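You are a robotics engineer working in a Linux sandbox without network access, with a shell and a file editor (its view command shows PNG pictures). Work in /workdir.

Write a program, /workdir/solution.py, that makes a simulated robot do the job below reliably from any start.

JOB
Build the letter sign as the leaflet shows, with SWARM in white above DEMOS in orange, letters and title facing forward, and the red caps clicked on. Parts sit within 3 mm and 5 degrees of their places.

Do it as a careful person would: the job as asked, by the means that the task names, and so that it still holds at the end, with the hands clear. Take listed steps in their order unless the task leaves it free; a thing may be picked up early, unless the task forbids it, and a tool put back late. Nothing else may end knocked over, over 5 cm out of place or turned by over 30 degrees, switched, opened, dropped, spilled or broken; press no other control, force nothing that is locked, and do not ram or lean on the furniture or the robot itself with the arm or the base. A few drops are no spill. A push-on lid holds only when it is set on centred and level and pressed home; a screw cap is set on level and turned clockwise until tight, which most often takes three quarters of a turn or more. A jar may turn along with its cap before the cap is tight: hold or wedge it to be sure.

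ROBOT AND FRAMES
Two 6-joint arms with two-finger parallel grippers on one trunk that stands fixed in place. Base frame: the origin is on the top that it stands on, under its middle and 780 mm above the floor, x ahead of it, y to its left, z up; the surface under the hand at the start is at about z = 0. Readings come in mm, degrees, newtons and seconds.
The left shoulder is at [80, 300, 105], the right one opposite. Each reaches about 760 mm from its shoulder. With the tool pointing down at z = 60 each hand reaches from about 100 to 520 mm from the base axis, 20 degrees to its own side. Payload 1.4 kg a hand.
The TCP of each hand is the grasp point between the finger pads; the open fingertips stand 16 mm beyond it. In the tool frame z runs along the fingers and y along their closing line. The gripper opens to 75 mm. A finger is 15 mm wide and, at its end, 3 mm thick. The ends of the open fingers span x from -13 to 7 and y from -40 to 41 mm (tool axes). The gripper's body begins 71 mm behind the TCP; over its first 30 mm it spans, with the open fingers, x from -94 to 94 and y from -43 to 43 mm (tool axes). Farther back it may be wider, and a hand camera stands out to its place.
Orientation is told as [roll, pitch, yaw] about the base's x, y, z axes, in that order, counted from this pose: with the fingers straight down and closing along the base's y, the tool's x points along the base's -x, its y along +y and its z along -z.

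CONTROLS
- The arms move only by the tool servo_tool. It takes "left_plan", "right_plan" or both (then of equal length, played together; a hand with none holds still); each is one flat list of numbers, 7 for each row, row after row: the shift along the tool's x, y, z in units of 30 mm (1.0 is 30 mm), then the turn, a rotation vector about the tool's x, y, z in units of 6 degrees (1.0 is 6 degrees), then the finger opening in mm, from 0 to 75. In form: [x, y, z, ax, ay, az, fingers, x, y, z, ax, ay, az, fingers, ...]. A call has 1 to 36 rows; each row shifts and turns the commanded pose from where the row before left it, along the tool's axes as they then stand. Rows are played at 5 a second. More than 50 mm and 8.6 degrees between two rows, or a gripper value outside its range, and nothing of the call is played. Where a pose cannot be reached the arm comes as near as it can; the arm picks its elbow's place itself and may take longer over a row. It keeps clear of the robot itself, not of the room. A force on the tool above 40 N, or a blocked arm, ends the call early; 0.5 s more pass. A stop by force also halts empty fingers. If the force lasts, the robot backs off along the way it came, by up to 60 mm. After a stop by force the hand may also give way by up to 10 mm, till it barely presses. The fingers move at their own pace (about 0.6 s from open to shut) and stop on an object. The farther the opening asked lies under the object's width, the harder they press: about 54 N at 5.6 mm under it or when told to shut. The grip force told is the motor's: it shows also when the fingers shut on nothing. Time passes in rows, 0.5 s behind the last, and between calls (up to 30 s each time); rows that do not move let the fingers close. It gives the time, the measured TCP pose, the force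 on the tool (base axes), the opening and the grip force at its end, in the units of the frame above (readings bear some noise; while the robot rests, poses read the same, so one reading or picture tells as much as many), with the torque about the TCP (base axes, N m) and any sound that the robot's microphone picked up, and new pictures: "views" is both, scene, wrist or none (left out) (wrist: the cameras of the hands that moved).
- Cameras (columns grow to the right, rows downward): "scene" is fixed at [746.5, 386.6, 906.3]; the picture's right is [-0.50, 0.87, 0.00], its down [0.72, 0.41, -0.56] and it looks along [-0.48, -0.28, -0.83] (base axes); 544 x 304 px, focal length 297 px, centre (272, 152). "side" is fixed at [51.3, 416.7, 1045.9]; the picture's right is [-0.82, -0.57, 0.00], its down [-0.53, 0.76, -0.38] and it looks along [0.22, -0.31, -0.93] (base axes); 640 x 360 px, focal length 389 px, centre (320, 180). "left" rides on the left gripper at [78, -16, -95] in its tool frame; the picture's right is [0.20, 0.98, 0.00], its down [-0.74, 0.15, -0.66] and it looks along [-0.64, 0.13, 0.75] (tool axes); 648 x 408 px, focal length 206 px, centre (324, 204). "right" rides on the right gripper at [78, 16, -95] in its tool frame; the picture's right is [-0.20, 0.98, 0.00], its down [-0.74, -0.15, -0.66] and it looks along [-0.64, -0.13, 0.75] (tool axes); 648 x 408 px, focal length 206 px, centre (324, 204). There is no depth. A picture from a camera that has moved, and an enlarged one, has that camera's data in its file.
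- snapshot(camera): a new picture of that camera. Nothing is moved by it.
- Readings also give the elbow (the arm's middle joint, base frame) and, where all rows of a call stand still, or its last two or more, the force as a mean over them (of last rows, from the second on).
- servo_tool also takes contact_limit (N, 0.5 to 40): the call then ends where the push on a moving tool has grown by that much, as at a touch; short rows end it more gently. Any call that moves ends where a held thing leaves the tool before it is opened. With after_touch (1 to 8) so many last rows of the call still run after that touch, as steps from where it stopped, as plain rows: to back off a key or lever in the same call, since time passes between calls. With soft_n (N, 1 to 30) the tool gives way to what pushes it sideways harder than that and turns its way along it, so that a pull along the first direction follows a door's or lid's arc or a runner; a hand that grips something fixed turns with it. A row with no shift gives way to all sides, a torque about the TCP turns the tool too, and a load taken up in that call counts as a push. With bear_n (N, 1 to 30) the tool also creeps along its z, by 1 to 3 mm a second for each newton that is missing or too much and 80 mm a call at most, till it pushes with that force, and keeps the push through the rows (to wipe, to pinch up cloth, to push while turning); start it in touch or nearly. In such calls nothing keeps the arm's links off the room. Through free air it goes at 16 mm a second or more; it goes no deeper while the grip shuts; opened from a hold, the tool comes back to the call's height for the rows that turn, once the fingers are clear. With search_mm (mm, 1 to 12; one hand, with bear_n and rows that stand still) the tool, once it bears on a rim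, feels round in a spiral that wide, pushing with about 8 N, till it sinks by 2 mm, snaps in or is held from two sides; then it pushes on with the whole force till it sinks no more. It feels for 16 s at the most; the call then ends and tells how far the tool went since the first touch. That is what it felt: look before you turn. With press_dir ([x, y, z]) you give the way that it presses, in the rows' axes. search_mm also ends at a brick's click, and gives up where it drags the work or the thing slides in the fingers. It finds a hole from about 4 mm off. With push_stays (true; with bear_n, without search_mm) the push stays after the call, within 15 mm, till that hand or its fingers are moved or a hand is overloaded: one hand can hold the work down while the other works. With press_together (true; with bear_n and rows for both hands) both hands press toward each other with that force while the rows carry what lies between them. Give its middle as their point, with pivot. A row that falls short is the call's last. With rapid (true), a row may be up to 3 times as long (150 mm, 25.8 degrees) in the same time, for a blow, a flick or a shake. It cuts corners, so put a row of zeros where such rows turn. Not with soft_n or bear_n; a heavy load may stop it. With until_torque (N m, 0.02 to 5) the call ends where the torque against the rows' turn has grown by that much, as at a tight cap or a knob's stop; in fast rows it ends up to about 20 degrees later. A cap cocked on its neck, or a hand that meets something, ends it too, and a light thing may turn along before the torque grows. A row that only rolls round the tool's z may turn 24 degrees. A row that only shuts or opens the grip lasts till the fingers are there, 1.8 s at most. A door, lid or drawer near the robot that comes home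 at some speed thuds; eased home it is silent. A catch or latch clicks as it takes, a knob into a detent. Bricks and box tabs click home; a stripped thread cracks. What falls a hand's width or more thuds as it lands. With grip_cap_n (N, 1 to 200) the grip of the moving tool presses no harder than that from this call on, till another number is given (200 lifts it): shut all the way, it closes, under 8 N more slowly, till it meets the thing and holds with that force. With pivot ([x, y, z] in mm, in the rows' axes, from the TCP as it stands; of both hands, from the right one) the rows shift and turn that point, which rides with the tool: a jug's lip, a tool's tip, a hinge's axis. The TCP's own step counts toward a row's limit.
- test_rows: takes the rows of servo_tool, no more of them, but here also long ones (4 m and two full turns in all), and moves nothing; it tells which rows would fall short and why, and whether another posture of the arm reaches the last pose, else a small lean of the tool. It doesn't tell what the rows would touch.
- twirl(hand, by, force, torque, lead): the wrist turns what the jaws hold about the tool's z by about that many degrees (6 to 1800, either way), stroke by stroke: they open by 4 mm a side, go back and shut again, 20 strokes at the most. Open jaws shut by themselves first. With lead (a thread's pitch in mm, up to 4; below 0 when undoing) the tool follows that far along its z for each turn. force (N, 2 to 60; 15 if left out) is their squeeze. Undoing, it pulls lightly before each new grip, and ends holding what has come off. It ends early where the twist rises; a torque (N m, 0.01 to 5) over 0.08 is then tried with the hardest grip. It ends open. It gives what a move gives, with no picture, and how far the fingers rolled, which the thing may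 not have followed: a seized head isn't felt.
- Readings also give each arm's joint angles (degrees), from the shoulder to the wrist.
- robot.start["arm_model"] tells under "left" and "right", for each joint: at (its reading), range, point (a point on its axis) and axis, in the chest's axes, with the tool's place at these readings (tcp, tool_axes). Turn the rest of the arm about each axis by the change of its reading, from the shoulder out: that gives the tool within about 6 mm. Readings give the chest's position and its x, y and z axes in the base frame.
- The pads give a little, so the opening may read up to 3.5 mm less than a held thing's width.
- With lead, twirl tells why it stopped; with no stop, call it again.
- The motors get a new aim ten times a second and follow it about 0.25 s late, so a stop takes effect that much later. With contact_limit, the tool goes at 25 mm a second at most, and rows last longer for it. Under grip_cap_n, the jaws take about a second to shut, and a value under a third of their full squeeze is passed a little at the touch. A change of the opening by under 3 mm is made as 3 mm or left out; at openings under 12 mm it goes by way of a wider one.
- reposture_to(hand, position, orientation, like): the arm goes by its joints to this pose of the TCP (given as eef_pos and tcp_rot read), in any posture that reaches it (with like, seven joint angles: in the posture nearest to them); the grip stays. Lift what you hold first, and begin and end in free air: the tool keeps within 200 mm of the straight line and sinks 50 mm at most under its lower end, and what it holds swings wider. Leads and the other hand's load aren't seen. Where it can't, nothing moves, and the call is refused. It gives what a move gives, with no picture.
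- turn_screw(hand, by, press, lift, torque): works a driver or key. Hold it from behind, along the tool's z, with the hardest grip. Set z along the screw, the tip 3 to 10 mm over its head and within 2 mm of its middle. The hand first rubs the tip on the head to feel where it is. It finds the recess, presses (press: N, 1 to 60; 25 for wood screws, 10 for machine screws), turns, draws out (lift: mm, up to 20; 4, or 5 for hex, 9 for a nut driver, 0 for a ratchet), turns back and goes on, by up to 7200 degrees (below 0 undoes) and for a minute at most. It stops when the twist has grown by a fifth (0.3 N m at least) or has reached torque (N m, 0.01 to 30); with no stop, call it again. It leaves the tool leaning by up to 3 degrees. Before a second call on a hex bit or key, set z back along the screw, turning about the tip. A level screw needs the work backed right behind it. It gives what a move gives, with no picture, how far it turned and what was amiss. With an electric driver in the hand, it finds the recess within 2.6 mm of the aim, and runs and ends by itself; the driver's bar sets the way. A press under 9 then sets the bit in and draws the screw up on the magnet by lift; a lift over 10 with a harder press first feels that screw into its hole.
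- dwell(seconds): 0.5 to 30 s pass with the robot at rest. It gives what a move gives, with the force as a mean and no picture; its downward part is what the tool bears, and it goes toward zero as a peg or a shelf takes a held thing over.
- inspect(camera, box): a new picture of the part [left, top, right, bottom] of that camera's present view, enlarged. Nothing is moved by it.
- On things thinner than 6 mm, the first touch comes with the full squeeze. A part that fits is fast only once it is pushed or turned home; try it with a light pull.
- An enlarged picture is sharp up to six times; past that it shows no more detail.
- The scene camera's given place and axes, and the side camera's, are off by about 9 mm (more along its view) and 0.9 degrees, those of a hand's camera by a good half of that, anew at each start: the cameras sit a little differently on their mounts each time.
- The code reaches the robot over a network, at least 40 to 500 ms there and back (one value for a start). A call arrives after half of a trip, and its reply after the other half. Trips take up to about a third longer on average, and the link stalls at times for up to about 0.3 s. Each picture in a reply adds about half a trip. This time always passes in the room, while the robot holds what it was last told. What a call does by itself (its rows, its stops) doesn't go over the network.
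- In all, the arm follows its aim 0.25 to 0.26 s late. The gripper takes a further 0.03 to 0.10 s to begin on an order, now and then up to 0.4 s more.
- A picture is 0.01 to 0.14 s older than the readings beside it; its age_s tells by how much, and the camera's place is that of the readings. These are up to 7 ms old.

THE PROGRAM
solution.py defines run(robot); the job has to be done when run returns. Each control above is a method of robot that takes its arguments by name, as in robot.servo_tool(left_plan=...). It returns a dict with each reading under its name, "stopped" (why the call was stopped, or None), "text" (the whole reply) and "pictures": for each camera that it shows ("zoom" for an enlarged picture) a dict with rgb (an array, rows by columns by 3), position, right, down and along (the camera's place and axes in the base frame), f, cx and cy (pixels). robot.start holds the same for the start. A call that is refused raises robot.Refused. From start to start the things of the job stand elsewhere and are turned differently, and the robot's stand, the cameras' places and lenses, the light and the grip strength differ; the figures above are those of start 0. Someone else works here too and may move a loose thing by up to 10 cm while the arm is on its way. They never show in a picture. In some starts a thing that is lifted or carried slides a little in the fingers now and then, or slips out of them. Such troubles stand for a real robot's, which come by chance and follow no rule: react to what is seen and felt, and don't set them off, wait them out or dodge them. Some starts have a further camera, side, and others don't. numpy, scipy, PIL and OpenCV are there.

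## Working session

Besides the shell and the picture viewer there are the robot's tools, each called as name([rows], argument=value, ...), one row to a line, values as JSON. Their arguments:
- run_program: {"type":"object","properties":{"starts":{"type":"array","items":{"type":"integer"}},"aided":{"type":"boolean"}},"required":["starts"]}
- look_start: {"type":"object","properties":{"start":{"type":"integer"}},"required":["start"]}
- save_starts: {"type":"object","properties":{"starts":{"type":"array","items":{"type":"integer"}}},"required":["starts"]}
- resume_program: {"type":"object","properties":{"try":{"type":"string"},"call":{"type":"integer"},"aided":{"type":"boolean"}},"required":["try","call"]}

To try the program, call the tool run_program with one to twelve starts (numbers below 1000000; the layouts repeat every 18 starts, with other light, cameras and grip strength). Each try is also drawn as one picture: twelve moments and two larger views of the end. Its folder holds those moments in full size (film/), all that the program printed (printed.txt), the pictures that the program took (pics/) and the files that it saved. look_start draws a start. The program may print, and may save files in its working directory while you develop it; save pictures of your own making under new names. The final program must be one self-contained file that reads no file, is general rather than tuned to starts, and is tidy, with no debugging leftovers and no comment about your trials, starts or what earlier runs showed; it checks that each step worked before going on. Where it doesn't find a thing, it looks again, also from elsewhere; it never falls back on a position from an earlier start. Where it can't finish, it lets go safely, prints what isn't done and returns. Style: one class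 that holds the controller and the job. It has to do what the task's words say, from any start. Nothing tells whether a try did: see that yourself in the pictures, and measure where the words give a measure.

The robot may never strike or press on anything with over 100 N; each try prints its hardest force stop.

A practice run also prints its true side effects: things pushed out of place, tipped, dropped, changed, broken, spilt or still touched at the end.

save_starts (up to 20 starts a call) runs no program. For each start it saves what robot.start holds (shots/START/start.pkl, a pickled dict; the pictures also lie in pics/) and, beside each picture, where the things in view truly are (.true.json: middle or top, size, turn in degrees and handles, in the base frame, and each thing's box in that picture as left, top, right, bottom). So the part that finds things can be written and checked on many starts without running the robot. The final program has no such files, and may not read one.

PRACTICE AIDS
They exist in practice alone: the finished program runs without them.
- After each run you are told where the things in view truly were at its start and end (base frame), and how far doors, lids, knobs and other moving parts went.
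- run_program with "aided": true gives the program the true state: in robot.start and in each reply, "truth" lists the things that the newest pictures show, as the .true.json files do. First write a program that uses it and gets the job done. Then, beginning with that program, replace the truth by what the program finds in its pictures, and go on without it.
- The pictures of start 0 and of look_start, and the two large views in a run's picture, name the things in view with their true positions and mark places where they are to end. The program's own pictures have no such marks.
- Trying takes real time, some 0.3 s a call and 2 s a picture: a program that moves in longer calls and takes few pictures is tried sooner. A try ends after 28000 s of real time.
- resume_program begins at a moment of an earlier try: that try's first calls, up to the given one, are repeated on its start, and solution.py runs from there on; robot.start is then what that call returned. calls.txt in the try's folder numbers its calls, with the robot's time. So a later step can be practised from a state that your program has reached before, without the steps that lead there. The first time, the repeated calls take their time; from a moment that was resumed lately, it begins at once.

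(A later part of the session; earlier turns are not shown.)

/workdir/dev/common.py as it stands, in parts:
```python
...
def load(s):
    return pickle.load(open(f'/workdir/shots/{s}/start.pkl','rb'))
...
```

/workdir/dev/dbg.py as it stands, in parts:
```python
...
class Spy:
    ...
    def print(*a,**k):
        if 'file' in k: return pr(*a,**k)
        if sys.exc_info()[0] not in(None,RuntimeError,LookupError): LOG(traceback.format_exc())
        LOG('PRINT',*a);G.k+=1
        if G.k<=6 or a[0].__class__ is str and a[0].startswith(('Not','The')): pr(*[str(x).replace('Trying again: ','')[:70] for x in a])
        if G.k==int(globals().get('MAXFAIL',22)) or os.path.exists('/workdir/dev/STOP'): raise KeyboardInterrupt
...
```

```bash
cd /workdir; cat src/p9*.py
```

```text
    # ------------------------------------------------------------ the job

    def watch(self, arm, points, restless, wide=False):
        """Looks at these points, and tells how well each part in view is borne out. wide: look all round first."""
        supports = self.study(self.look(arm), [part for part in self.parts if part is not arm.holds], restless) if wide else {}
        for part, support in self.study(self.look(arm, points), self.parts, restless).items():
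            supports[part] = max(support, supports.get(part, 0))
        return supports

    def miss(self, arm, tool, away, points):
        """How far these points of the tool lie beside their line to the given pose."""
        errors = carry(self.pose(arm.tool), points) - carry(tool, points)
        return np.linalg.norm(errors - np.outer(errors @ away, away), axis=1).max()

    def grip_doubt(self, part, mm, degrees):
        """The doubt about a held part that may have moved by this much along the pads."""
        onto = adjoint(inverse(part.step @ part.error))
        return onto @ doubts([mm, 0.3, mm], [0.6, degrees, 0.4]) @ onto.T

    def pick(self, grasp):
        arm, part = grasp.arm, grasp.part
        arm.opening = min(grasp.width + 2 * FINGER_GAP, WIDE_OPEN)
        tool = self.pose(part) @ grasp.pose
        self.mishaps.append((arm, tool))
        hover = self.way_out(arm, tool, -tool[:3, 2], 12)
        self.travel(arm, self.joints_for(arm, tool @ shift(z=-hover)))
        self.doubt[part.slot, part.slot] += self.sliding_doubt(part, 0.7)
        near = min(hover, 48)
        for i, back in enumerate((near - 5, near - 8, near - 9, 0)):
            pose = self.pose(part)
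            points = carry(pose, part.kind.shape.corners.clip(-40, 100) if part.kind is not RAIL else RAIL.shape.corners)
            if self.watch(arm, points, [(part, np.eye(4), self.sliding_doubt(part, 4))], i == 0).get(part, 0) < 0.35:
                self.mishaps.pop()
                self.mistrust(part)
                raise RuntimeError(f"the {part.kind.name} is not where it was")
            tool = self.pose(part) @ grasp.pose
            if back == 0 or (self.miss(arm, tool, tool[:3, 2], [[0, 0, 16]]) < 1.8 and (i or hover < 56)):
                break
            self.glide(arm, tool @ shift(z=-back))
        for tolerance in (2.2, 2.2, 4 + self.leeway):
            self.glide(arm, tool)
            if np.linalg.norm((self.pose(arm.tool) - tool)[:3, 3]) < tolerance:
                break
        else:
            self.mistrust(part)
            raise RuntimeError(f"the fingers met something beside the {part.kind.name}")
        if not -4.5 < self.set_fingers(arm, 0) - grasp.width < 3:
            self.set_fingers(arm, grasp.width + 2 * FINGER_GAP)
            self.mistrust(part)
            raise RuntimeError(f"the {part.kind.name} was not gripped")
        self.mishaps.pop()
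        offset = to_twist(inverse(self.pose(arm.tool)) @ tool) * [1, 0, 1, 0, 1, 0]
        pose = self.pose(arm.tool) @ from_twist(offset) @ inverse(grasp.pose) @ grasp.alike
        self.settle(part, arm.tool, pose, 0)
        self.doubt[part.slot, part.slot] = self.grip_doubt(part, 0.8, 1.2)
        arm.holds, arm.width, part.strikes, part.origin = part, grasp.width, 0, pose
        self.withdraw(arm, 8)

    def watch_load(self, arm, points, others=(), wide=False):
        """Like watch; the held part may have slid down between the fingers, or been pushed round in them."""
        part = arm.holds
        down = -self.pose(part)[2, :3]
        for slides, mm, degrees in (((3, 6.5, 10, 14), 1.2, 2.5), ((0, 10), 5, 12)):
            slack = self.grip_doubt(part, mm, degrees)
            supports = self.watch(arm, points, [(part, shift(*down * slide), slack) for slide in slides] + list(others), wide)
            if supports.get(part, 0) > (0.5 if part.kind.colour == "red" else 0.38):
                break
        return supports

    def tool_for(self, arm, place):
        pose = self.goal(place.seat) @ place.local if place.seat else place.pose
        return pose @ inverse(arm.holds.step @ arm.holds.error)

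    def let_go(self, arm, parent, pose, doubt, gap):
        part = arm.holds
        self.relax(arm)
        arm.holds, part.strikes = None, 0
        self.settle(part, parent, pose, doubt)
        self.set_fingers(arm, arm.width + 2 * gap)
        self.withdraw(arm, 15)

    def put_down(self, arm, place):
        """Puts the held part down on the way to its seat."""
        part, tool = arm.holds, self.tool_for(arm, place)
        self.mishaps.append((arm, tool))
        self.travel(arm, self.joints_for(arm, shift(z=self.way_out(arm, tool, UP, 12)) @ tool))
        self.watch_load(arm, carry(self.pose(part), part.kind.shape.corners), wide=True)
        for height in (4, -2, -6, -10):
            self.glide(arm, shift(z=height) @ self.tool_for(arm, place))
            error = (self.pose(part) - place.pose)[:3, 3]
            if error[2] > height + 7 or (height < 0 and error[2] < 3 and not self.has_slid(part)):
                break
        if error[2] > 8 and len(self.mishaps) < 4:
            raise RuntimeError(f"something is under the {part.kind.name}")
        self.mishaps.pop()
        pose, part.sure = shift(*error[:2]) @ place.rest, abs(error[2]) < 4 and place.cost < 200 and not self.has_slid(part)
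        self.let_go(arm, None, pose, self.resting_doubt(part.kind, pose, 2), FINGER_GAP)

    def line_up(self, arm, place):
        """Brings the held part over its seat, just above the rim."""
        part, seat, base = arm.holds, place.seat, self.seats[0].part
        rim = seat.depth - place.local[2, 3]
        self.doubt[base.slot, base.slot] += doubts([0.6, 0.6, 0.15], [0.02, 0.02, 0.15])
        for i, gap in enumerate((8, 4.5, 3, 5, 3, None)):
            corners = part.kind.shape.corners
            points = np.vstack([carry(self.pose(part), corners), carry(self.goal(seat) @ shift(z=seat.depth), corners[::2] * 1.3)])
            supports = self.watch_load(arm, points, [(base, np.eye(4), self.sliding_doubt(base, 3))] * (i == 0), i == 0)
            if supports.get(part, 0) < 0.33:
                raise RuntimeError(f"the {part.kind.name} is not seen well in the hand")
            if self.has_slid(part):
                raise RuntimeError(f"the {part.kind.name} has slid in the fingers")
            if i == 0 and max(supports.get(other.part, 0) for other in self.seats) < 0.35:
                base.sure = False
                raise RuntimeError("the sign is not where it was")
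            tool, up = self.tool_for(arm, place), self.goal(seat)[:3, 2]
            feet = carry(part.step @ part.error, corners[::2])
            if gap is None or (i > 1 and self.miss(arm, tool, up, feet) < 0.9):
                return tool, up, rim
            self.glide(arm, shift(*up * (rim + gap)) @ tool)

    def height_over(self, arm, tool, up):
        """How far the held part's highest corner is above where it would be with the tool at this pose."""
        feet = carry(arm.holds.step @ arm.holds.error, arm.holds.kind.shape.corners[::2])
        return ((carry(self.pose(arm.tool), feet) - carry(tool, feet)) @ up).max()

    def feel_in(self, arm, tool, up):
        """Bears on the seat's rim and feels round till the held part sinks in. Gives the tool's pose over the place found."""
        self.relax(arm)
        self.servo(arm, [0] * 6 + [arm.opening], bear_n=10, search_mm=4, press_dir=(-up @ tool[:3, :3]).tolist())
        aside = (self.pose(arm.tool) - tool)[:3, 3]
        return shift(*aside - up * (aside @ up)) @ tool

    def press_home(self, arm, tool, up):
        """Presses a cap on, harder each time, till it snaps. The command allows for how the joints give way."""
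        joints = self.joints_for(arm, tool)
        for newtons in (7, 16, 24, 31, 38):
            if self.snapped or not -11 < self.height_over(arm, tool, up) < 4.5 or self.force(arm) > 30:
                break
            self.play(arm, np.linspace(arm.command, joints + self.yielding(arm, -newtons), 5)[1:])
        self.play(arm, np.linspace(arm.command, joints, 5)[1:])
        if self.snapped or abs(self.height_over(arm, tool, up)) > 4.5:
            return self.snapped
        self.glide(arm, shift(*up * 7) @ self.pose(arm.tool))
        return self.height_over(arm, tool, up) < 2

    def enter(self, arm, tool, up, rim, feel):
        """Lowers the held part into its seat, and tells whether it went home. feel: feel for the seat if it sticks."""
        self.snapped = False
        for height in ([rim - 9] if rim > 14 else []) + [-1.5]:
            limit = max(height, 0) + min(3.5, rim / 2)
            self.glide(arm, shift(*up * height) @ tool, 4)
            if self.height_over(arm, tool, up) > limit and self.force(arm) < 5:
                self.glide(arm, shift(*up * (height - 3.5)) @ tool, 4)
            if self.height_over(arm, tool, up) > limit and feel and arm.holds.kind is not RAIL:
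                tool = self.feel_in(arm, tool, up)
            if self.height_over(arm, tool, up) > limit and not self.snapped:
                return False
        return arm.holds.kind is not CAP or self.press_home(arm, tool, up)

    def insert(self, arm, place):
        """Puts the held part into its seat, lets go and checks it."""
        part, seat, tool = arm.holds, place.seat, self.tool_for(arm, place)
        self.mishaps.append((arm, tool))
        up = self.goal(seat)[:3, 2]
        self.travel(arm, self.joints_for(arm, shift(*up * self.way_out(arm, tool, up, seat.depth - place.local[2, 3] + 12)) @ tool))
        for feel in (False, part.kind is CAP, True):
            tool, up, rim = self.line_up(arm, place)
            if self.enter(arm, tool, up, rim, feel):
                break
            self.glide(arm, shift(*up * (rim + 14)) @ tool)
            self.doubt[part.slot, part.slot] += self.grip_doubt(part, 1, 1.5)
        else:
            part.strikes += 1
            raise RuntimeError(f"the {seat.name} does not go in")
        self.mishaps.pop()
        self.let_go(arm, seat.on.part, self.goal(seat), doubts([0.5, 0.5, 0.2], [0.3, 15 / part.kind.shape.radius, 30 / part.kind.shape.radius]), RELEASE_GAP)
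        seat.part = part
        self.verify(seat, arm)

    def verify(self, seat, arm):
        """Looks at a part in its seat, if need be from other sides too."""
        points, views = carry(self.pose(seat.part), seat.kind.shape.corners), []
        others = self.tour(self.arms, points.mean(0)[None], None, 3, 0.3)
        for arm in itertools.chain([arm], (view.arm for view in others)):
            self.study(self.look(arm), self.parts)
            views.append(self.look(arm, points))
            if self.study(views[-1], self.parts).get(seat.part, 0) > 0.48:
                return
        if not self.sits_right(seat, views):
            raise RuntimeError(f"the {seat.name} does not sit right")

    def sits_right(self, seat, views, twins=()):
        """Whether these views show a part in its seat, rather than beside it, on its rim or as one of these twins.
        If they don't, the part counts as loose again."""
        part, kind, pose = seat.part, seat.kind, self.pose(seat.part)
        guesses = [(pose, 0.5)] + [(pose @ twin, 0.5) for twin in twins] + [(shift(z=seat.depth * i / 2) @ pose, 3) for i in range(3)]
        finds = [judge(views, kind, guess, doubts(mm, mm * 100 / kind.shape.radius), self.bodies([part, self.board]))
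                 for guess, mm in guesses]
        found = max(finds, key=lambda find: find.merit + (find is finds[0]) * (8 + abs(find.merit) / 4))
        seen = found.score > 0.33 or found.merit > 0
        if seen and np.linalg.norm(carry(found.pose, kind.shape.corners) - carry(pose, kind.shape.corners), axis=1).max() < 3:
            return True
        seat.part = None
        self.settle(part, None, found.pose, doubts(1, 100 / kind.shape.radius))
        if not seen:
            self.lose(part)
        return False

    def fell_in(self, seat):
        """Whether a part that was lost over its seat lies in it or on it. A cap there is still loose."""
        part, lost = self.add_part(seat.kind, self.goal(seat), fresh=False), list(self.lost)
        self.settle(part, seat.on.part, self.goal(seat), doubts(0.5, 30 / seat.kind.shape.radius))
        seat.part = part
        if self.sits_right(seat, self.close_ups([part])[0], seat.kind.twins[1:2]) and seat.kind is CAP:
            seat.part = None
            self.settle(part, None, self.pose(part), doubts(1, 3))
        self.lost = lost
        return part in self.parts

    def review(self):
        """Checks that the letters and the title of the finished sign are still in their seats, facing forward."""
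        seats = [seat for seat in self.seats if seat.part and seat.kind.face == 1]
        for seat, album in zip(seats, self.close_ups([seat.part for seat in seats])):
            if album and not self.sits_right(seat, album, seat.kind.twins[1:3 - len(seat.kind.alike)]):
                print(f"The {seat.name} has to be put in again.")

    def loaded(self):
        return next((arm for arm in self.arms if arm.holds), None)

    def advance(self):
        """Takes the next step toward filling the present seat."""
        self.note(self.reply)
        unsure, loaded = [part for part in self.loose() if not part.sure], self.loaded()
        if not self.seats[0].part.sure:
            self.find_sign()
        elif loaded:
            place = self.choose_place(loaded)
            (self.insert if place.seat else self.put_down)(loaded, place)
        elif unsure:
            self.confirm(unsure)
        elif self.lost:
            kind, near = self.lost.pop()
            over_seat = kind is self.seat.kind and near is not None and np.hypot(*(near - self.goal(self.seat)[:3, 3])[:2]) < 25
            if kind in self.missing(kind.colour) and not (over_seat and self.fell_in(self.seat)):
                self.search(kind, near)
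        elif not self.loose(self.seat.kind):
            self.search(self.seat.kind)
        else:
            self.pick(self.next_grasp())

    def attempt(self, step):
        """Takes a step, and tells whether it worked. After one that did not, the hand first draws back."""
        try:
            if self.troubled:
                self.troubled, self.floor = False, 0
                self.withdraw(self.busy)
            step()
        except Exception as error:
            print(f"Trying again: {error}")
            self.troubled = True
        return not self.troubled

    def fill(self, seat):
        """Works at a seat till it is filled. With each trouble, the hand may come a little closer to things."""
        self.seat, self.mishaps, troubles = seat, [], 0
        for _ in range(50):
            self.leeway = min(troubles * 0.7, 3)
            troubles += not self.attempt(self.advance)
            if seat.part or troubles > 12:
                break
        return bool(seat.part)

    def rest(self):
        """Puts down what the hand still holds, and parks the arm."""
        self.seat = None
        if loaded := self.loaded():
            self.put_down(loaded, self.choose_place(loaded))
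        self.travel(self.busy, parked(self.busy.side))

    def build(self):
        surveyed = any(self.attempt(self.survey) for _ in range(3))
        for _ in range(3 * surveyed):
            if not all(self.fill(seat) for seat in self.seats if not seat.part):
                break
            if self.attempt(self.review) and all(seat.part for seat in self.seats):
                break
        any(self.attempt(self.rest) for _ in range(4))
        undone = [seat.name for seat in self.seats if not seat.part]
        print("Not done: " + ", ".join(undone) if undone else "The sign is built.")


def run(robot):
    SignBuilder(robot).build()
```

```bash
cd /workdir; sed -n 345,440p runs/044_start99/log.txt | cut -c1-200; ls runs/044_start99 | tail -30; ls shots/9; cat shots/9/pics/*scene*.true.json | python3 -c "
import json,sys
d=json.load(sys.stdin)
for t in (d if isinstance(d,list) else d.get('things',d)):
    if 'cap' in json.dumps(t): print(t)
"
```

```text
[354 466s]  see#169 f206 cap 0.89 d [ 0.  -0.1  0.1  0.1  0.1 -0.1] tool [-0.2  0.2  0.1  0.1  0.  -0.1] rail70 rail79 board89 base82 oM70 oS57 wW61 wR53 riser70
[355 466s]  see#170 f454 cap 0.85 d [-0.1  0.1  0.1 -0.  -0.3  0.2] tool [-0.   0.1  0.1  0.  -0.   0. ] rail78 rail75 base80 oS56 wW68 wR67 riser78
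[355 466s] VERIFY lower right cap [ 0.2 -0.1  0.  -0.  -0.1  0.1] ok
[355 466s] SEAT 9 upper right cap cpu 46
[355 466s] GRASP upper right cap cap@[416 504   9] yaw-11 tilt91 left cost 26.2 w18.0 lean 8 at [ 0. 14. 10.]
[356 482s]  travel left [ 37  34 -11 -27  -7  42] [409 503  51] err [ 0.2 -0.3  0.3  0.  -0.1 -0.1]
[357 482s]  see#171 f206 cap 0.85 d [-0.6  0.4 -0.8  0.1 -0.3  0.9] tool [ 0.3 -0.4  0.3  0.   0.  -0. ] board13 wM88
[358 482s]  see#172 f461 cap 0.81 d [ 0.  -0.  -0.  -0.  -0.   0.3] tool [ 0.  0. -0. -0. -0. -0.] board7
[358 482s]  miss 1.37
[359 484s]  glide [  4.9   0.8 -28. ] err [-0.3 -0.2  0.7] [-0.3  0.3  0.2] q [-0.   0.3 -0.6  0.7 -0.  -0.2] F [0.5, -0.2, 0.4] lead [0.6 0.4 0.3]
[361 486s]  fingers 0 -> 16.6 54.3
[362 488s]  glide [ 0.  0. 20.] err [0.8 0.7 0. ] [ 0.1 -0.1 -0.1] q [ 0.   0.1 -0.1 -0.1  0.   0.1] F [-0.6, -0.8, -0.4] lead [0.5 0.3 0.3]
[362 488s] PLACE stage [235. 523.   9.] tilt 90 lean 0
[363 496s]  travel left [ 58  10  25 -33  -2  62] [240 515  41] err [ 0.1 -0.  -0.2  0.2 -0.1 -0.3]
[364 496s]  see#173 f206 cap -1.00 d [-0. -0.  0.  0. -0.  0.] tool [ 0.  -0.1  0.   0.  -0.  -0. ] board31
[365 496s]  see#174 f393 cap 0.73 d [-0.1  0.3 -0.4 -0.  -0.  -0.1] tool [ 0. -0.  0.  0. -0. -0.] board27
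[366 498s]  glide [  0.4  -0.6 -13.5] err [-0.9 -0.6  1. ] [ 0.   0.1 -0.1] q [ 0.1 -0.3  0.1  0.2 -0.1 -0. ] F [-1.0, 0.6, -0.2] lead [0.7 0.4 0. ]
[367 499s]  glide [ 0.9  0.6 -7. ] err [-1.  -0.8  1.9] [ 0.   0.1 -0.1] q [ 0.1 -0.4  0.   0.4 -0.1 -0. ] F [-1.7, 0.6, 3.9] lead [ 0.8  0.5 -0.3]
[370 502s]  fingers 28.0 -> 27.7 0.0
[371 503s]  glide [-0.1  0.1 27. ] err [0.5 0.8 0.2] [ 0.3 -0.1 -0.1] q [ 0.  -0.1  0.  -0.3  0.   0.1] F [0.3, 0.4, -0.6] lead [ 0.7  0.4 -0.3]
[371 503s] GRASP upper right cap cap@[239 514   9] yaw30 tilt90 left cost 17.0 w18.0 lean 42 at [ 0. 10. 19.]
[372 517s]  travel left [ 26   3  32 -30  40  96] [258 480  51] err [ 0.1  0.2 -0.1  0.3 -0.1  0.3]
[373 517s]  see#175 f206 cap 0.89 d [-0.1  0.3 -1.  -0.8  0.6  0.1] tool [-0.1 -0.2  0.   0.   0.  -0.1] board60
[374 517s]  see#176 f497 cap 0.91 d [ 0.   0.  -0.1 -0.1 -0.2  0.1] tool [-0.3 -0.1 -0.   0.   0.  -0. ] board58
[374 517s]  miss 2.31
[375 519s]  glide [-1.6  4.7 -2.1] err [-1.   0.4 -0.1] [-0.2  0.   0.1] q [ 0.2  0.1 -0.1  0.2 -0.  -0.2] F [1.5, -0.5, 0.1] lead [ 1.   0.3 -0.1]
[376 519s]  see#177 f482 cap 0.93 d [-0.   0.1 -0.2 -0.   0.  -0. ] tool [-0.2 -0.1  0.   0.   0.  -0. ] board64
[376 519s]  miss 0.80
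[377 521s]  glide [-12.   21.9 -29.2] err [-0.2 -1.7 -0.6] [-0.2  0.1  0.1] q [-0.3  0.1  0.   0.4 -0.   0.5] F [-0.3, 0.4, 0.5] lead [ 1.   0.6 -0.1]
[379 523s]  fingers 0 -> 16.6 53.9
[380 525s]  glide [ 0.  0. 16.] err [ 0.4  0.3 -0. ] [ 0.3 -0.  -0.3] q [ 0.  -0.2  0.3 -0.4  0.   0.1] F [0.0, 0.0, -0.5] lead [ 0.9  0.5 -0.1]
[380 525s] PLACE stage [240. 515.   2.] tilt 12 lean 36
[381 534s]  travel left [ 78  16  31 -34 -36  69] [235 518  40] err [ 0.  -0.1  0.1 -0.2 -0.  -0. ]
[382 534s]  see#178 f206 cap -1.00 d [ 0.  0. -0. -0. -0.  0.] tool [ 0.1 -0.   0.3  0.2 -0.1  0.1] board15 base15 oD66 wW43 wR62
[383 534s]  see#179 f395 cap 0.88 d [ 0.2 -0.1  0.2 -0.1 -0.1 -0.1] tool [0. 0. 0. 0. 0. 0.] board20
[384 536s]  glide [ -0.1  -0.2 -12.2] err [-0.2 -2.2 -0.5] [-0.1  0.2 -0. ] q [ 0.  -0.2  0.5 -0.2 -0.2 -0.1] F [-1.2, -1.1, 0.9] lead [ 1.   0.9 -0. ]
[385 538s]  glide [ 0.2  2.2 -5.5] err [-0.  -0.9  1.8] [-0.1  0.2  0. ] q [ 0.  -0.2 -0.1  0.5 -0.1 -0.2] F [0.1, 0.5, 2.5] lead [ 1.   1.1 -0.3]
[388 541s]  fingers 28.0 -> 27.7 0.0
[389 542s]  glide [-13.8   8.   21.8] err [0.  1.6 1.1] [0.4 0.3 0.1] q [ 0.2  0.  -0.2 -0.  -0.4 -0.2] F [-0.7, 0.5, -0.7] lead [ 1.   0.8 -0.4]
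[389 542s] GRASP upper right cap cap@[240 514   9] yaw-120 tilt0 left cost 4.9 w18.0 lean 6 at [-1. -1. 24.]
[390 550s]  travel left [  45    4   28  -28   -7 -105] [239 519  52] err [-0.   0.2 -0.4  0.2  0.   0.1]
[391 550s]  see#180 f206 cap 0.87 d [-0.3  1.8  0.1  1.4 -0.4 -0.1] tool [ 0.1 -0.2 -0.   0.  -0.  -0. ] rail82 board40 base54 oS84 wW60 wR78 riser68
[392 550s]  see#181 f460 cap 0.84 d [ 0.  -0.   0.1  0.2 -0.1  0.8] tool [ 0.  -0.1  0.   0.  -0.  -0. ] board27 wR81
[392 550s]  miss 0.56
[393 552s]  glide [  1.9  -3.4 -28.4] err [-0.2  1.3  0.5] [-0.1  0.  -0.1] q [ 0.2  0.1 -0.2  0.1  0.  -0.1] F [-0.6, 0.0, 0.1] lead [ 0.9  0.5 -0.5]
[395 554s]  fingers 0 -> 16.5 53.6
[396 556s]  glide [ 0.  0. 16.] err [ 0.8  0.9 -0.3] [-0.1  0.   0. ] q [ 0.   0.1 -0.1 -0.2  0.  -0. ] F [0.5, 0.2, -1.5] lead [ 0.8  0.4 -0.5]
[396 556s] PLACE upper right cap [143. 227.  94.] tilt 3 lean 9
[397 560s]  travel left [-36 -34  34  -6   3  30] [139 227 146] err [ 0.1  0.4 -0.2 -0.2  0.1 -0.1]
[398 560s]  see#182 f206 cap -1.00 d [ 0. -0. -0. -0. -0. -0.] tool [ 0.1  0.   0.1  0.2  0.  -0.1] rail58 rail76 board59 base77 oM47 oD50 oO53 cap66 wA48 wW61 wR52 wM50 riser48 title60
[399 560s]  see#183 f412 cap 0.77 d [ 0.4 -0.1  0.4 -0.1 -0.3  0. ] tool [ 0.1 -0.1  0.   0.  -0.  -0. ] rail46 rail75 board42 base70 oM64 oD59 wA51 wW71 wR64 wM59 riser70 title77
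[400 562s]  glide [-1.3  0.5 -8.4] err [-0.2  0.1  1.2] [ 0.2 -0.4  0.1] q [-0.1 -0.4 -0.1  0.1 -0.  -0.1] F [-1.1, 0.1, -0.2] lead [ 0.5  0.5 -0.7]
[401 562s]  see#184 f407 cap 0.78 d [ 0.1  0.1  0.   0.1 -0.   0. ] tool [-0.6 -0.2  0.   0.1 -0.1  0. ] rail77 rail77 board28 base70 oM47 oD57 wA49 wW70 wR60 wM57 riser65 title78
[402 563s]  glide [-0.2  0.1 -4.8] err [-0.1  0.1 -0.1] [-0.2  0.5  0.2] q [ 0.   0.5 -0.2  0.2 -0.1 -0.2] F [-0.5, -0.2, 1.0] lead [ 0.5  0.5 -0.7]
[403 563s]  see#185 f406 cap 0.81 d [0. 0. 0. 0. 0. 0.] tool [ 0.1  0.1 -0.1 -0.  -0.1 -0. ] rail45 rail74 board40 base70 oM66 oD62 wA50 wW71 wR64 wM57 riser65 title79
[403 563s]  miss 0.64
[404 565s]  glide [  1.3  -0.3 -17.9] err [-0.2  0.6 11.8] [ 0.7 -1.2 -0.3] q [ 0.2 -1.  -2.4  2.  -0.  -0. ] F [-2.6, -0.4, 14.7] lead [ 0.5  0.5 -0.7]
[404 565s]  height 10.69
[404 565s]  height 10.69
[404 565s]  height 10.69
[405 567s]  glide [-1.4 -0.7 15.6] err [ 1.5 -1.1 -1.3] [-0.1  0.2 -0.2] q [ 0.   0.5  0.1 -0.4  0.   0.2] F [-0.5, -0.4, -0.5] lead [ 0.3  0.6 -0.5]
[406 567s]  see#186 f206 cap -1.00 d [-0.  0.  0. -0. -0. -0.] tool [0.1 0.2 0.  0.1 0.  0.1] rail74 rail76 board60 base77 oM49 oD51 oO53 cap68 wA49 wW62 wR54 wM51 riser56 title64
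[407 567s]  see#187 f410 cap 0.80 d [ 0.  0.  0. -0.  0.  0.] tool [ 0.1 -0.1 -0.   0.  -0.  -0. ] rail71 rail76 board42 base71 oM62 oD58 wA51 wW72 wR63 wM57 riser63 title78
[408 569s]  glide [-0.7  0.9 -4.6] err [ 0.6 -0.6  1.2] [ 0.2 -0.4 -0.1] q [-0.1 -0.2 -0.2 -0.1  0.   0.1] F [0.6, -1.9, 0.4] lead [ 0.2  0.7 -0.6]
[409 569s]  see#188 f407 cap 0.78 d [ 0.  0.  0.  0. -0.  0.] tool [-0.4 -0.3 -0.1  0.1 -0.1 -0. ] rail81 rail78 board38 base70 oM49 oD60 wA50 wW72 wR63 wM61 riser64 title78
[410 570s]  glide [-0.8  1.  -4.9] err [-0.3  0.4 -0. ] [-0.1  0.1  0.3] q [-0.1  0.   0.   0.1  0.  -0.2] F [-0.8, 0.4, -0.1] lead [ 0.2  0.7 -0.6]
[411 570s]  see#189 f404 cap 0.79 d [ 0.   0.   0.   0.  -0.1  0. ] tool [-0.3  0.2 -0.1  0.  -0.1 -0.1] rail40 rail74 board32 base74 oM58 oD59 wA46 wW69 wR61 wM56 riser63 title79
[411 570s]  miss 0.70
[412 572s]  glide [  1.2  -0.5 -18.1] err [-0.2  1.1 12.4] [ 0.7 -1.1 -0.3] q [ 0.5 -1.  -2.5  2.1 -0.2 -0.3] F [-0.8, 0.8, 16.0] lead [ 0.2  0.7 -0.6]
[412 572s]  height 11.18
[412 572s]  height 11.18
[414 573s]   SEARCHED [-0.2, 0.7, 8.4] ["left joints allow a turn about the tool's z of: [40.0, -80.0]", 'the left tool went since the first touch: [0.1, 0.1, 0.0]']
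[414 591s]  REJOIN [-0.2  1.4 -0.5  0.3  0.2  0.8]
[415 592s]  FELT aside [0.1 1.2 0. ] z 11.3 F [-0.4, 0.6, 2.9]
[415 592s]  height 12.06
[416 593s]  glide [-0.9 -1.2 14.7] err [ 1.3 -0.8 -1.3] [0.1 0.4 0.2] q [ 0.4  0.5  0.1 -0.4 -0.3 -0.6] F [-0.5, 0.4, -1.0] lead [-0.2  0.1  0.2]
[417 593s]  see#190 f206 cap -1.00 d [ 0.  0. -0. -0. -0.  0.] tool [ 0.2  0.3 -0.1  0.1 -0.   0.1] rail74 rail76 board60 base78 oM50 oD53 oO53 cap63 wA48 wW61 wR52 wM48 riser43 title63
[418 593s]  see#191 f410 cap 0.80 d [-0.  -0.   0.  -0.   0.1 -0. ] tool [ 0.1 -0.1 -0.   0.  -0.  -0. ] rail68 rail76 board45 base74 oM63 oD61 wA50 wW71 wR63 wM61 riser61 title77
[419 595s]  glide [-0.8  0.4 -4.8] err [-0.5 -0.3  0.9] [ 0.5 -0.2 -0. ] q [ 0.1 -0.4 -0.1  0.  -0.3 -0.1] F [0.1, 0.2, 1.3] lead [-0.1  0.2  0. ]
[420 595s]  see#192 f408 cap 0.82 d [ 0.   0.   0.   0.1 -0.1  0. ] tool [-0.1 -0.2  0.2  0.1 -0.  -0. ] rail47 rail75 board46 base75 oM64 oD59 wA50 wW73 wR62 wM59 riser51 title76
[421 596s]  glide [ 0.6  0.5 -4.3] err [-0.5  0.5 -0.5] [-0.4  0.3  0.1] q [-0.2  0.3  0.   0.2  0.2  0.1] F [0.5, -0.1, -0.3] lead [-0.1  0.1  0.1]
[422 596s]  see#193 f404 cap 0.79 d [ 0.   0.   0.   0.  -0.1  0. ] tool [-0.1 -0.   0.1  0.  -0.   0. ] rail40 rail74 board45 base72 oM67 oD62 wA50 wW74 wR63 wM59 riser58 title77
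[422 596s]  miss 0.82
[423 599s]  glide [  1.4  -0.4 -17.3] err [-1.2  0.1 12. ] [ 0.6 -1.   0.3] q [-0.4 -0.8 -2.5  2.2  0.  -0. ] F [-0.7, -0.6, 15.1] lead [-0.1  0.1  0.1]
[423 599s]  height 10.89
[423 599s]  height 10.89
[425 600s]   SEARCHED [0.7, 1.3, 8.6] ["left joints allow a turn about the tool's z of: [40.0, -90.0]", 'the left tool went since the first touch: [0.0, -0.3, 0.0]']
[425 617s]  REJOIN [-0.3  1.3 -0.4  0.3  0.1  0.4]
[426 618s]  FELT aside [-0.7  0.7 -0. ] z 11.1 F [0.1, 0.5, 2.0]
[426 618s]  height 11.78
[427 620s]  glide [-0.2 -0.7 14.9] err [ 1.1 -0.6 -1.2] [-0.1  0.   0. ] q [-0.   0.3  0.2 -0.4  0.  -0. ] F [0.2, 0.6, -1.2] lead [-0.2  0.1  0.2]
[427 620s] PRINT Trying again: the upper right cap does not go in
[427 620s] PLACE upper right cap [143. 227.  94.] tilt 3 lean 7
[428 624s]  travel left [-50 -34  34  -5  -2 -31] [141 228 145] err [-0.1  0.3  0.1 -0.3  0.1 -0.2]
[429 624s]  see#194 f206 cap -1.00 d [-0.  0.  0.  0. -0. -0.] tool [-0.2  0.  -0.5 -0.  -0.1  0.1] rail68 rail62 board62 base77 oM58 oD64 oS52 cap58 wA43 wW66 wR64 wS6 riser58 title53 cap87
[430 624s]  see#195 f412 cap 0.73 d [ 0.   0.   0.   0.  -0.2  0. ] tool [ 0.1 -0.1  0.  -0.1 -0.  -0. ] rail71 rail74 board82 base72 oM69 wA53 wW77 riser51 title59 cap85
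o374.jpg
o375.jpg
o376.jpg
o377.jpg
o378.jpg
o379.jpg
o380.jpg
o381.jpg
o382.jpg
o383.jpg
o384.jpg
o385.jpg
o386.jpg
o387.jpg
o388.jpg
o389.jpg
o390.jpg
pics
printed.txt
solution.py
state1.pkl
state2.pkl
state3.pkl
state4.pkl
state5.pkl
state6.pkl
state7.pkl
state8.pkl
state9.pkl
views.txt
pics
start.pkl
```

```bash
cd /workdir; ls shots/9/pics; python3 - <<'E'
import json,glob
for f in glob.glob('shots/9/pics/*.true.json')[:1]:
    d=json.load(open(f))
    print(type(d))
    s=json.dumps(d)
    import re
    for m in re.finditer('cap',s): print(s[max(0,m.start()-20):m.start()+250]); print()
E
cat dev/mo.py; grep -n "^34 \|^45 \|^72 \|^172 \|^176 \|^181 " runs/044_start99/views.txt | cut -c1-200; cd dev; python3 mo.py 044_start99 3 1 34 45 72 172 176 181
```

```text
000_left.json
000_left.png
000_left.true.json
000_right.json
000_right.png
000_right.true.json
000_scene.json
000_scene.png
000_scene.true.json
000_side.json
000_side.png
000_side.true.json
<class 'dict'>
import sys,cv2,numpy as np,glob
# mo.py rundir cols scale names...
d=glob.glob(f'/workdir/runs/{sys.argv[1]}*')[0];cols=int(sys.argv[2]);sc=float(sys.argv[3]);ims=[]
for n in sys.argv[4:]:
    im=cv2.imread(f'{d}/o{int(n):03d}.jpg') if n.isdigit() else cv2.imread(glob.glob(f'{d}/{n}')[0])
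    if im is None: im=np.zeros((408,648,3),'u1')
    im=cv2.resize(im,(int(648*sc),int(408*sc)),interpolation=cv2.INTER_AREA);cv2.putText(im,n[-14:],(4,14),0,.5,(0,0,255),1);ims.append(im)
while len(ims)%cols: ims.append(ims[0]*0)
cv2.imwrite('/workdir/v/a.png',np.vstack([np.hstack(ims[i:i+cols]) for i in range(0,len(ims),cols)]))
34:34 left 75.0 21.766491080374475 18.77629613377041 4.570990003094981 -8.505774812128951 -22.61078694708932 -49.352036905625035
45:45 left 75.0 14.306360069348163 29.780778318742286 -26.967821925846987 -9.9877977622412 9.966133003270158 -13.565990762791229
72:72 left 75.0 34.808793596454045 36.31311972669685 -27.626626924665423 -8.980468106254873 -16.204386642560188 78.12743322009447
172:172 left 27.6 36.99204556008797 33.246981089336685 -10.597711796387054 -27.12604733253774 -7.039469763485433 42.26055851482841
176:176 left 27.7 26.17977324468494 3.374267465923876 31.751297330599773 -29.67633543553666 40.053345686193396 95.82031845895813
181:181 left 27.7 44.943165036640075 3.753593998242056 27.37044109467128 -28.307100501165923 -6.779587868244691 -104.59161521292314
```

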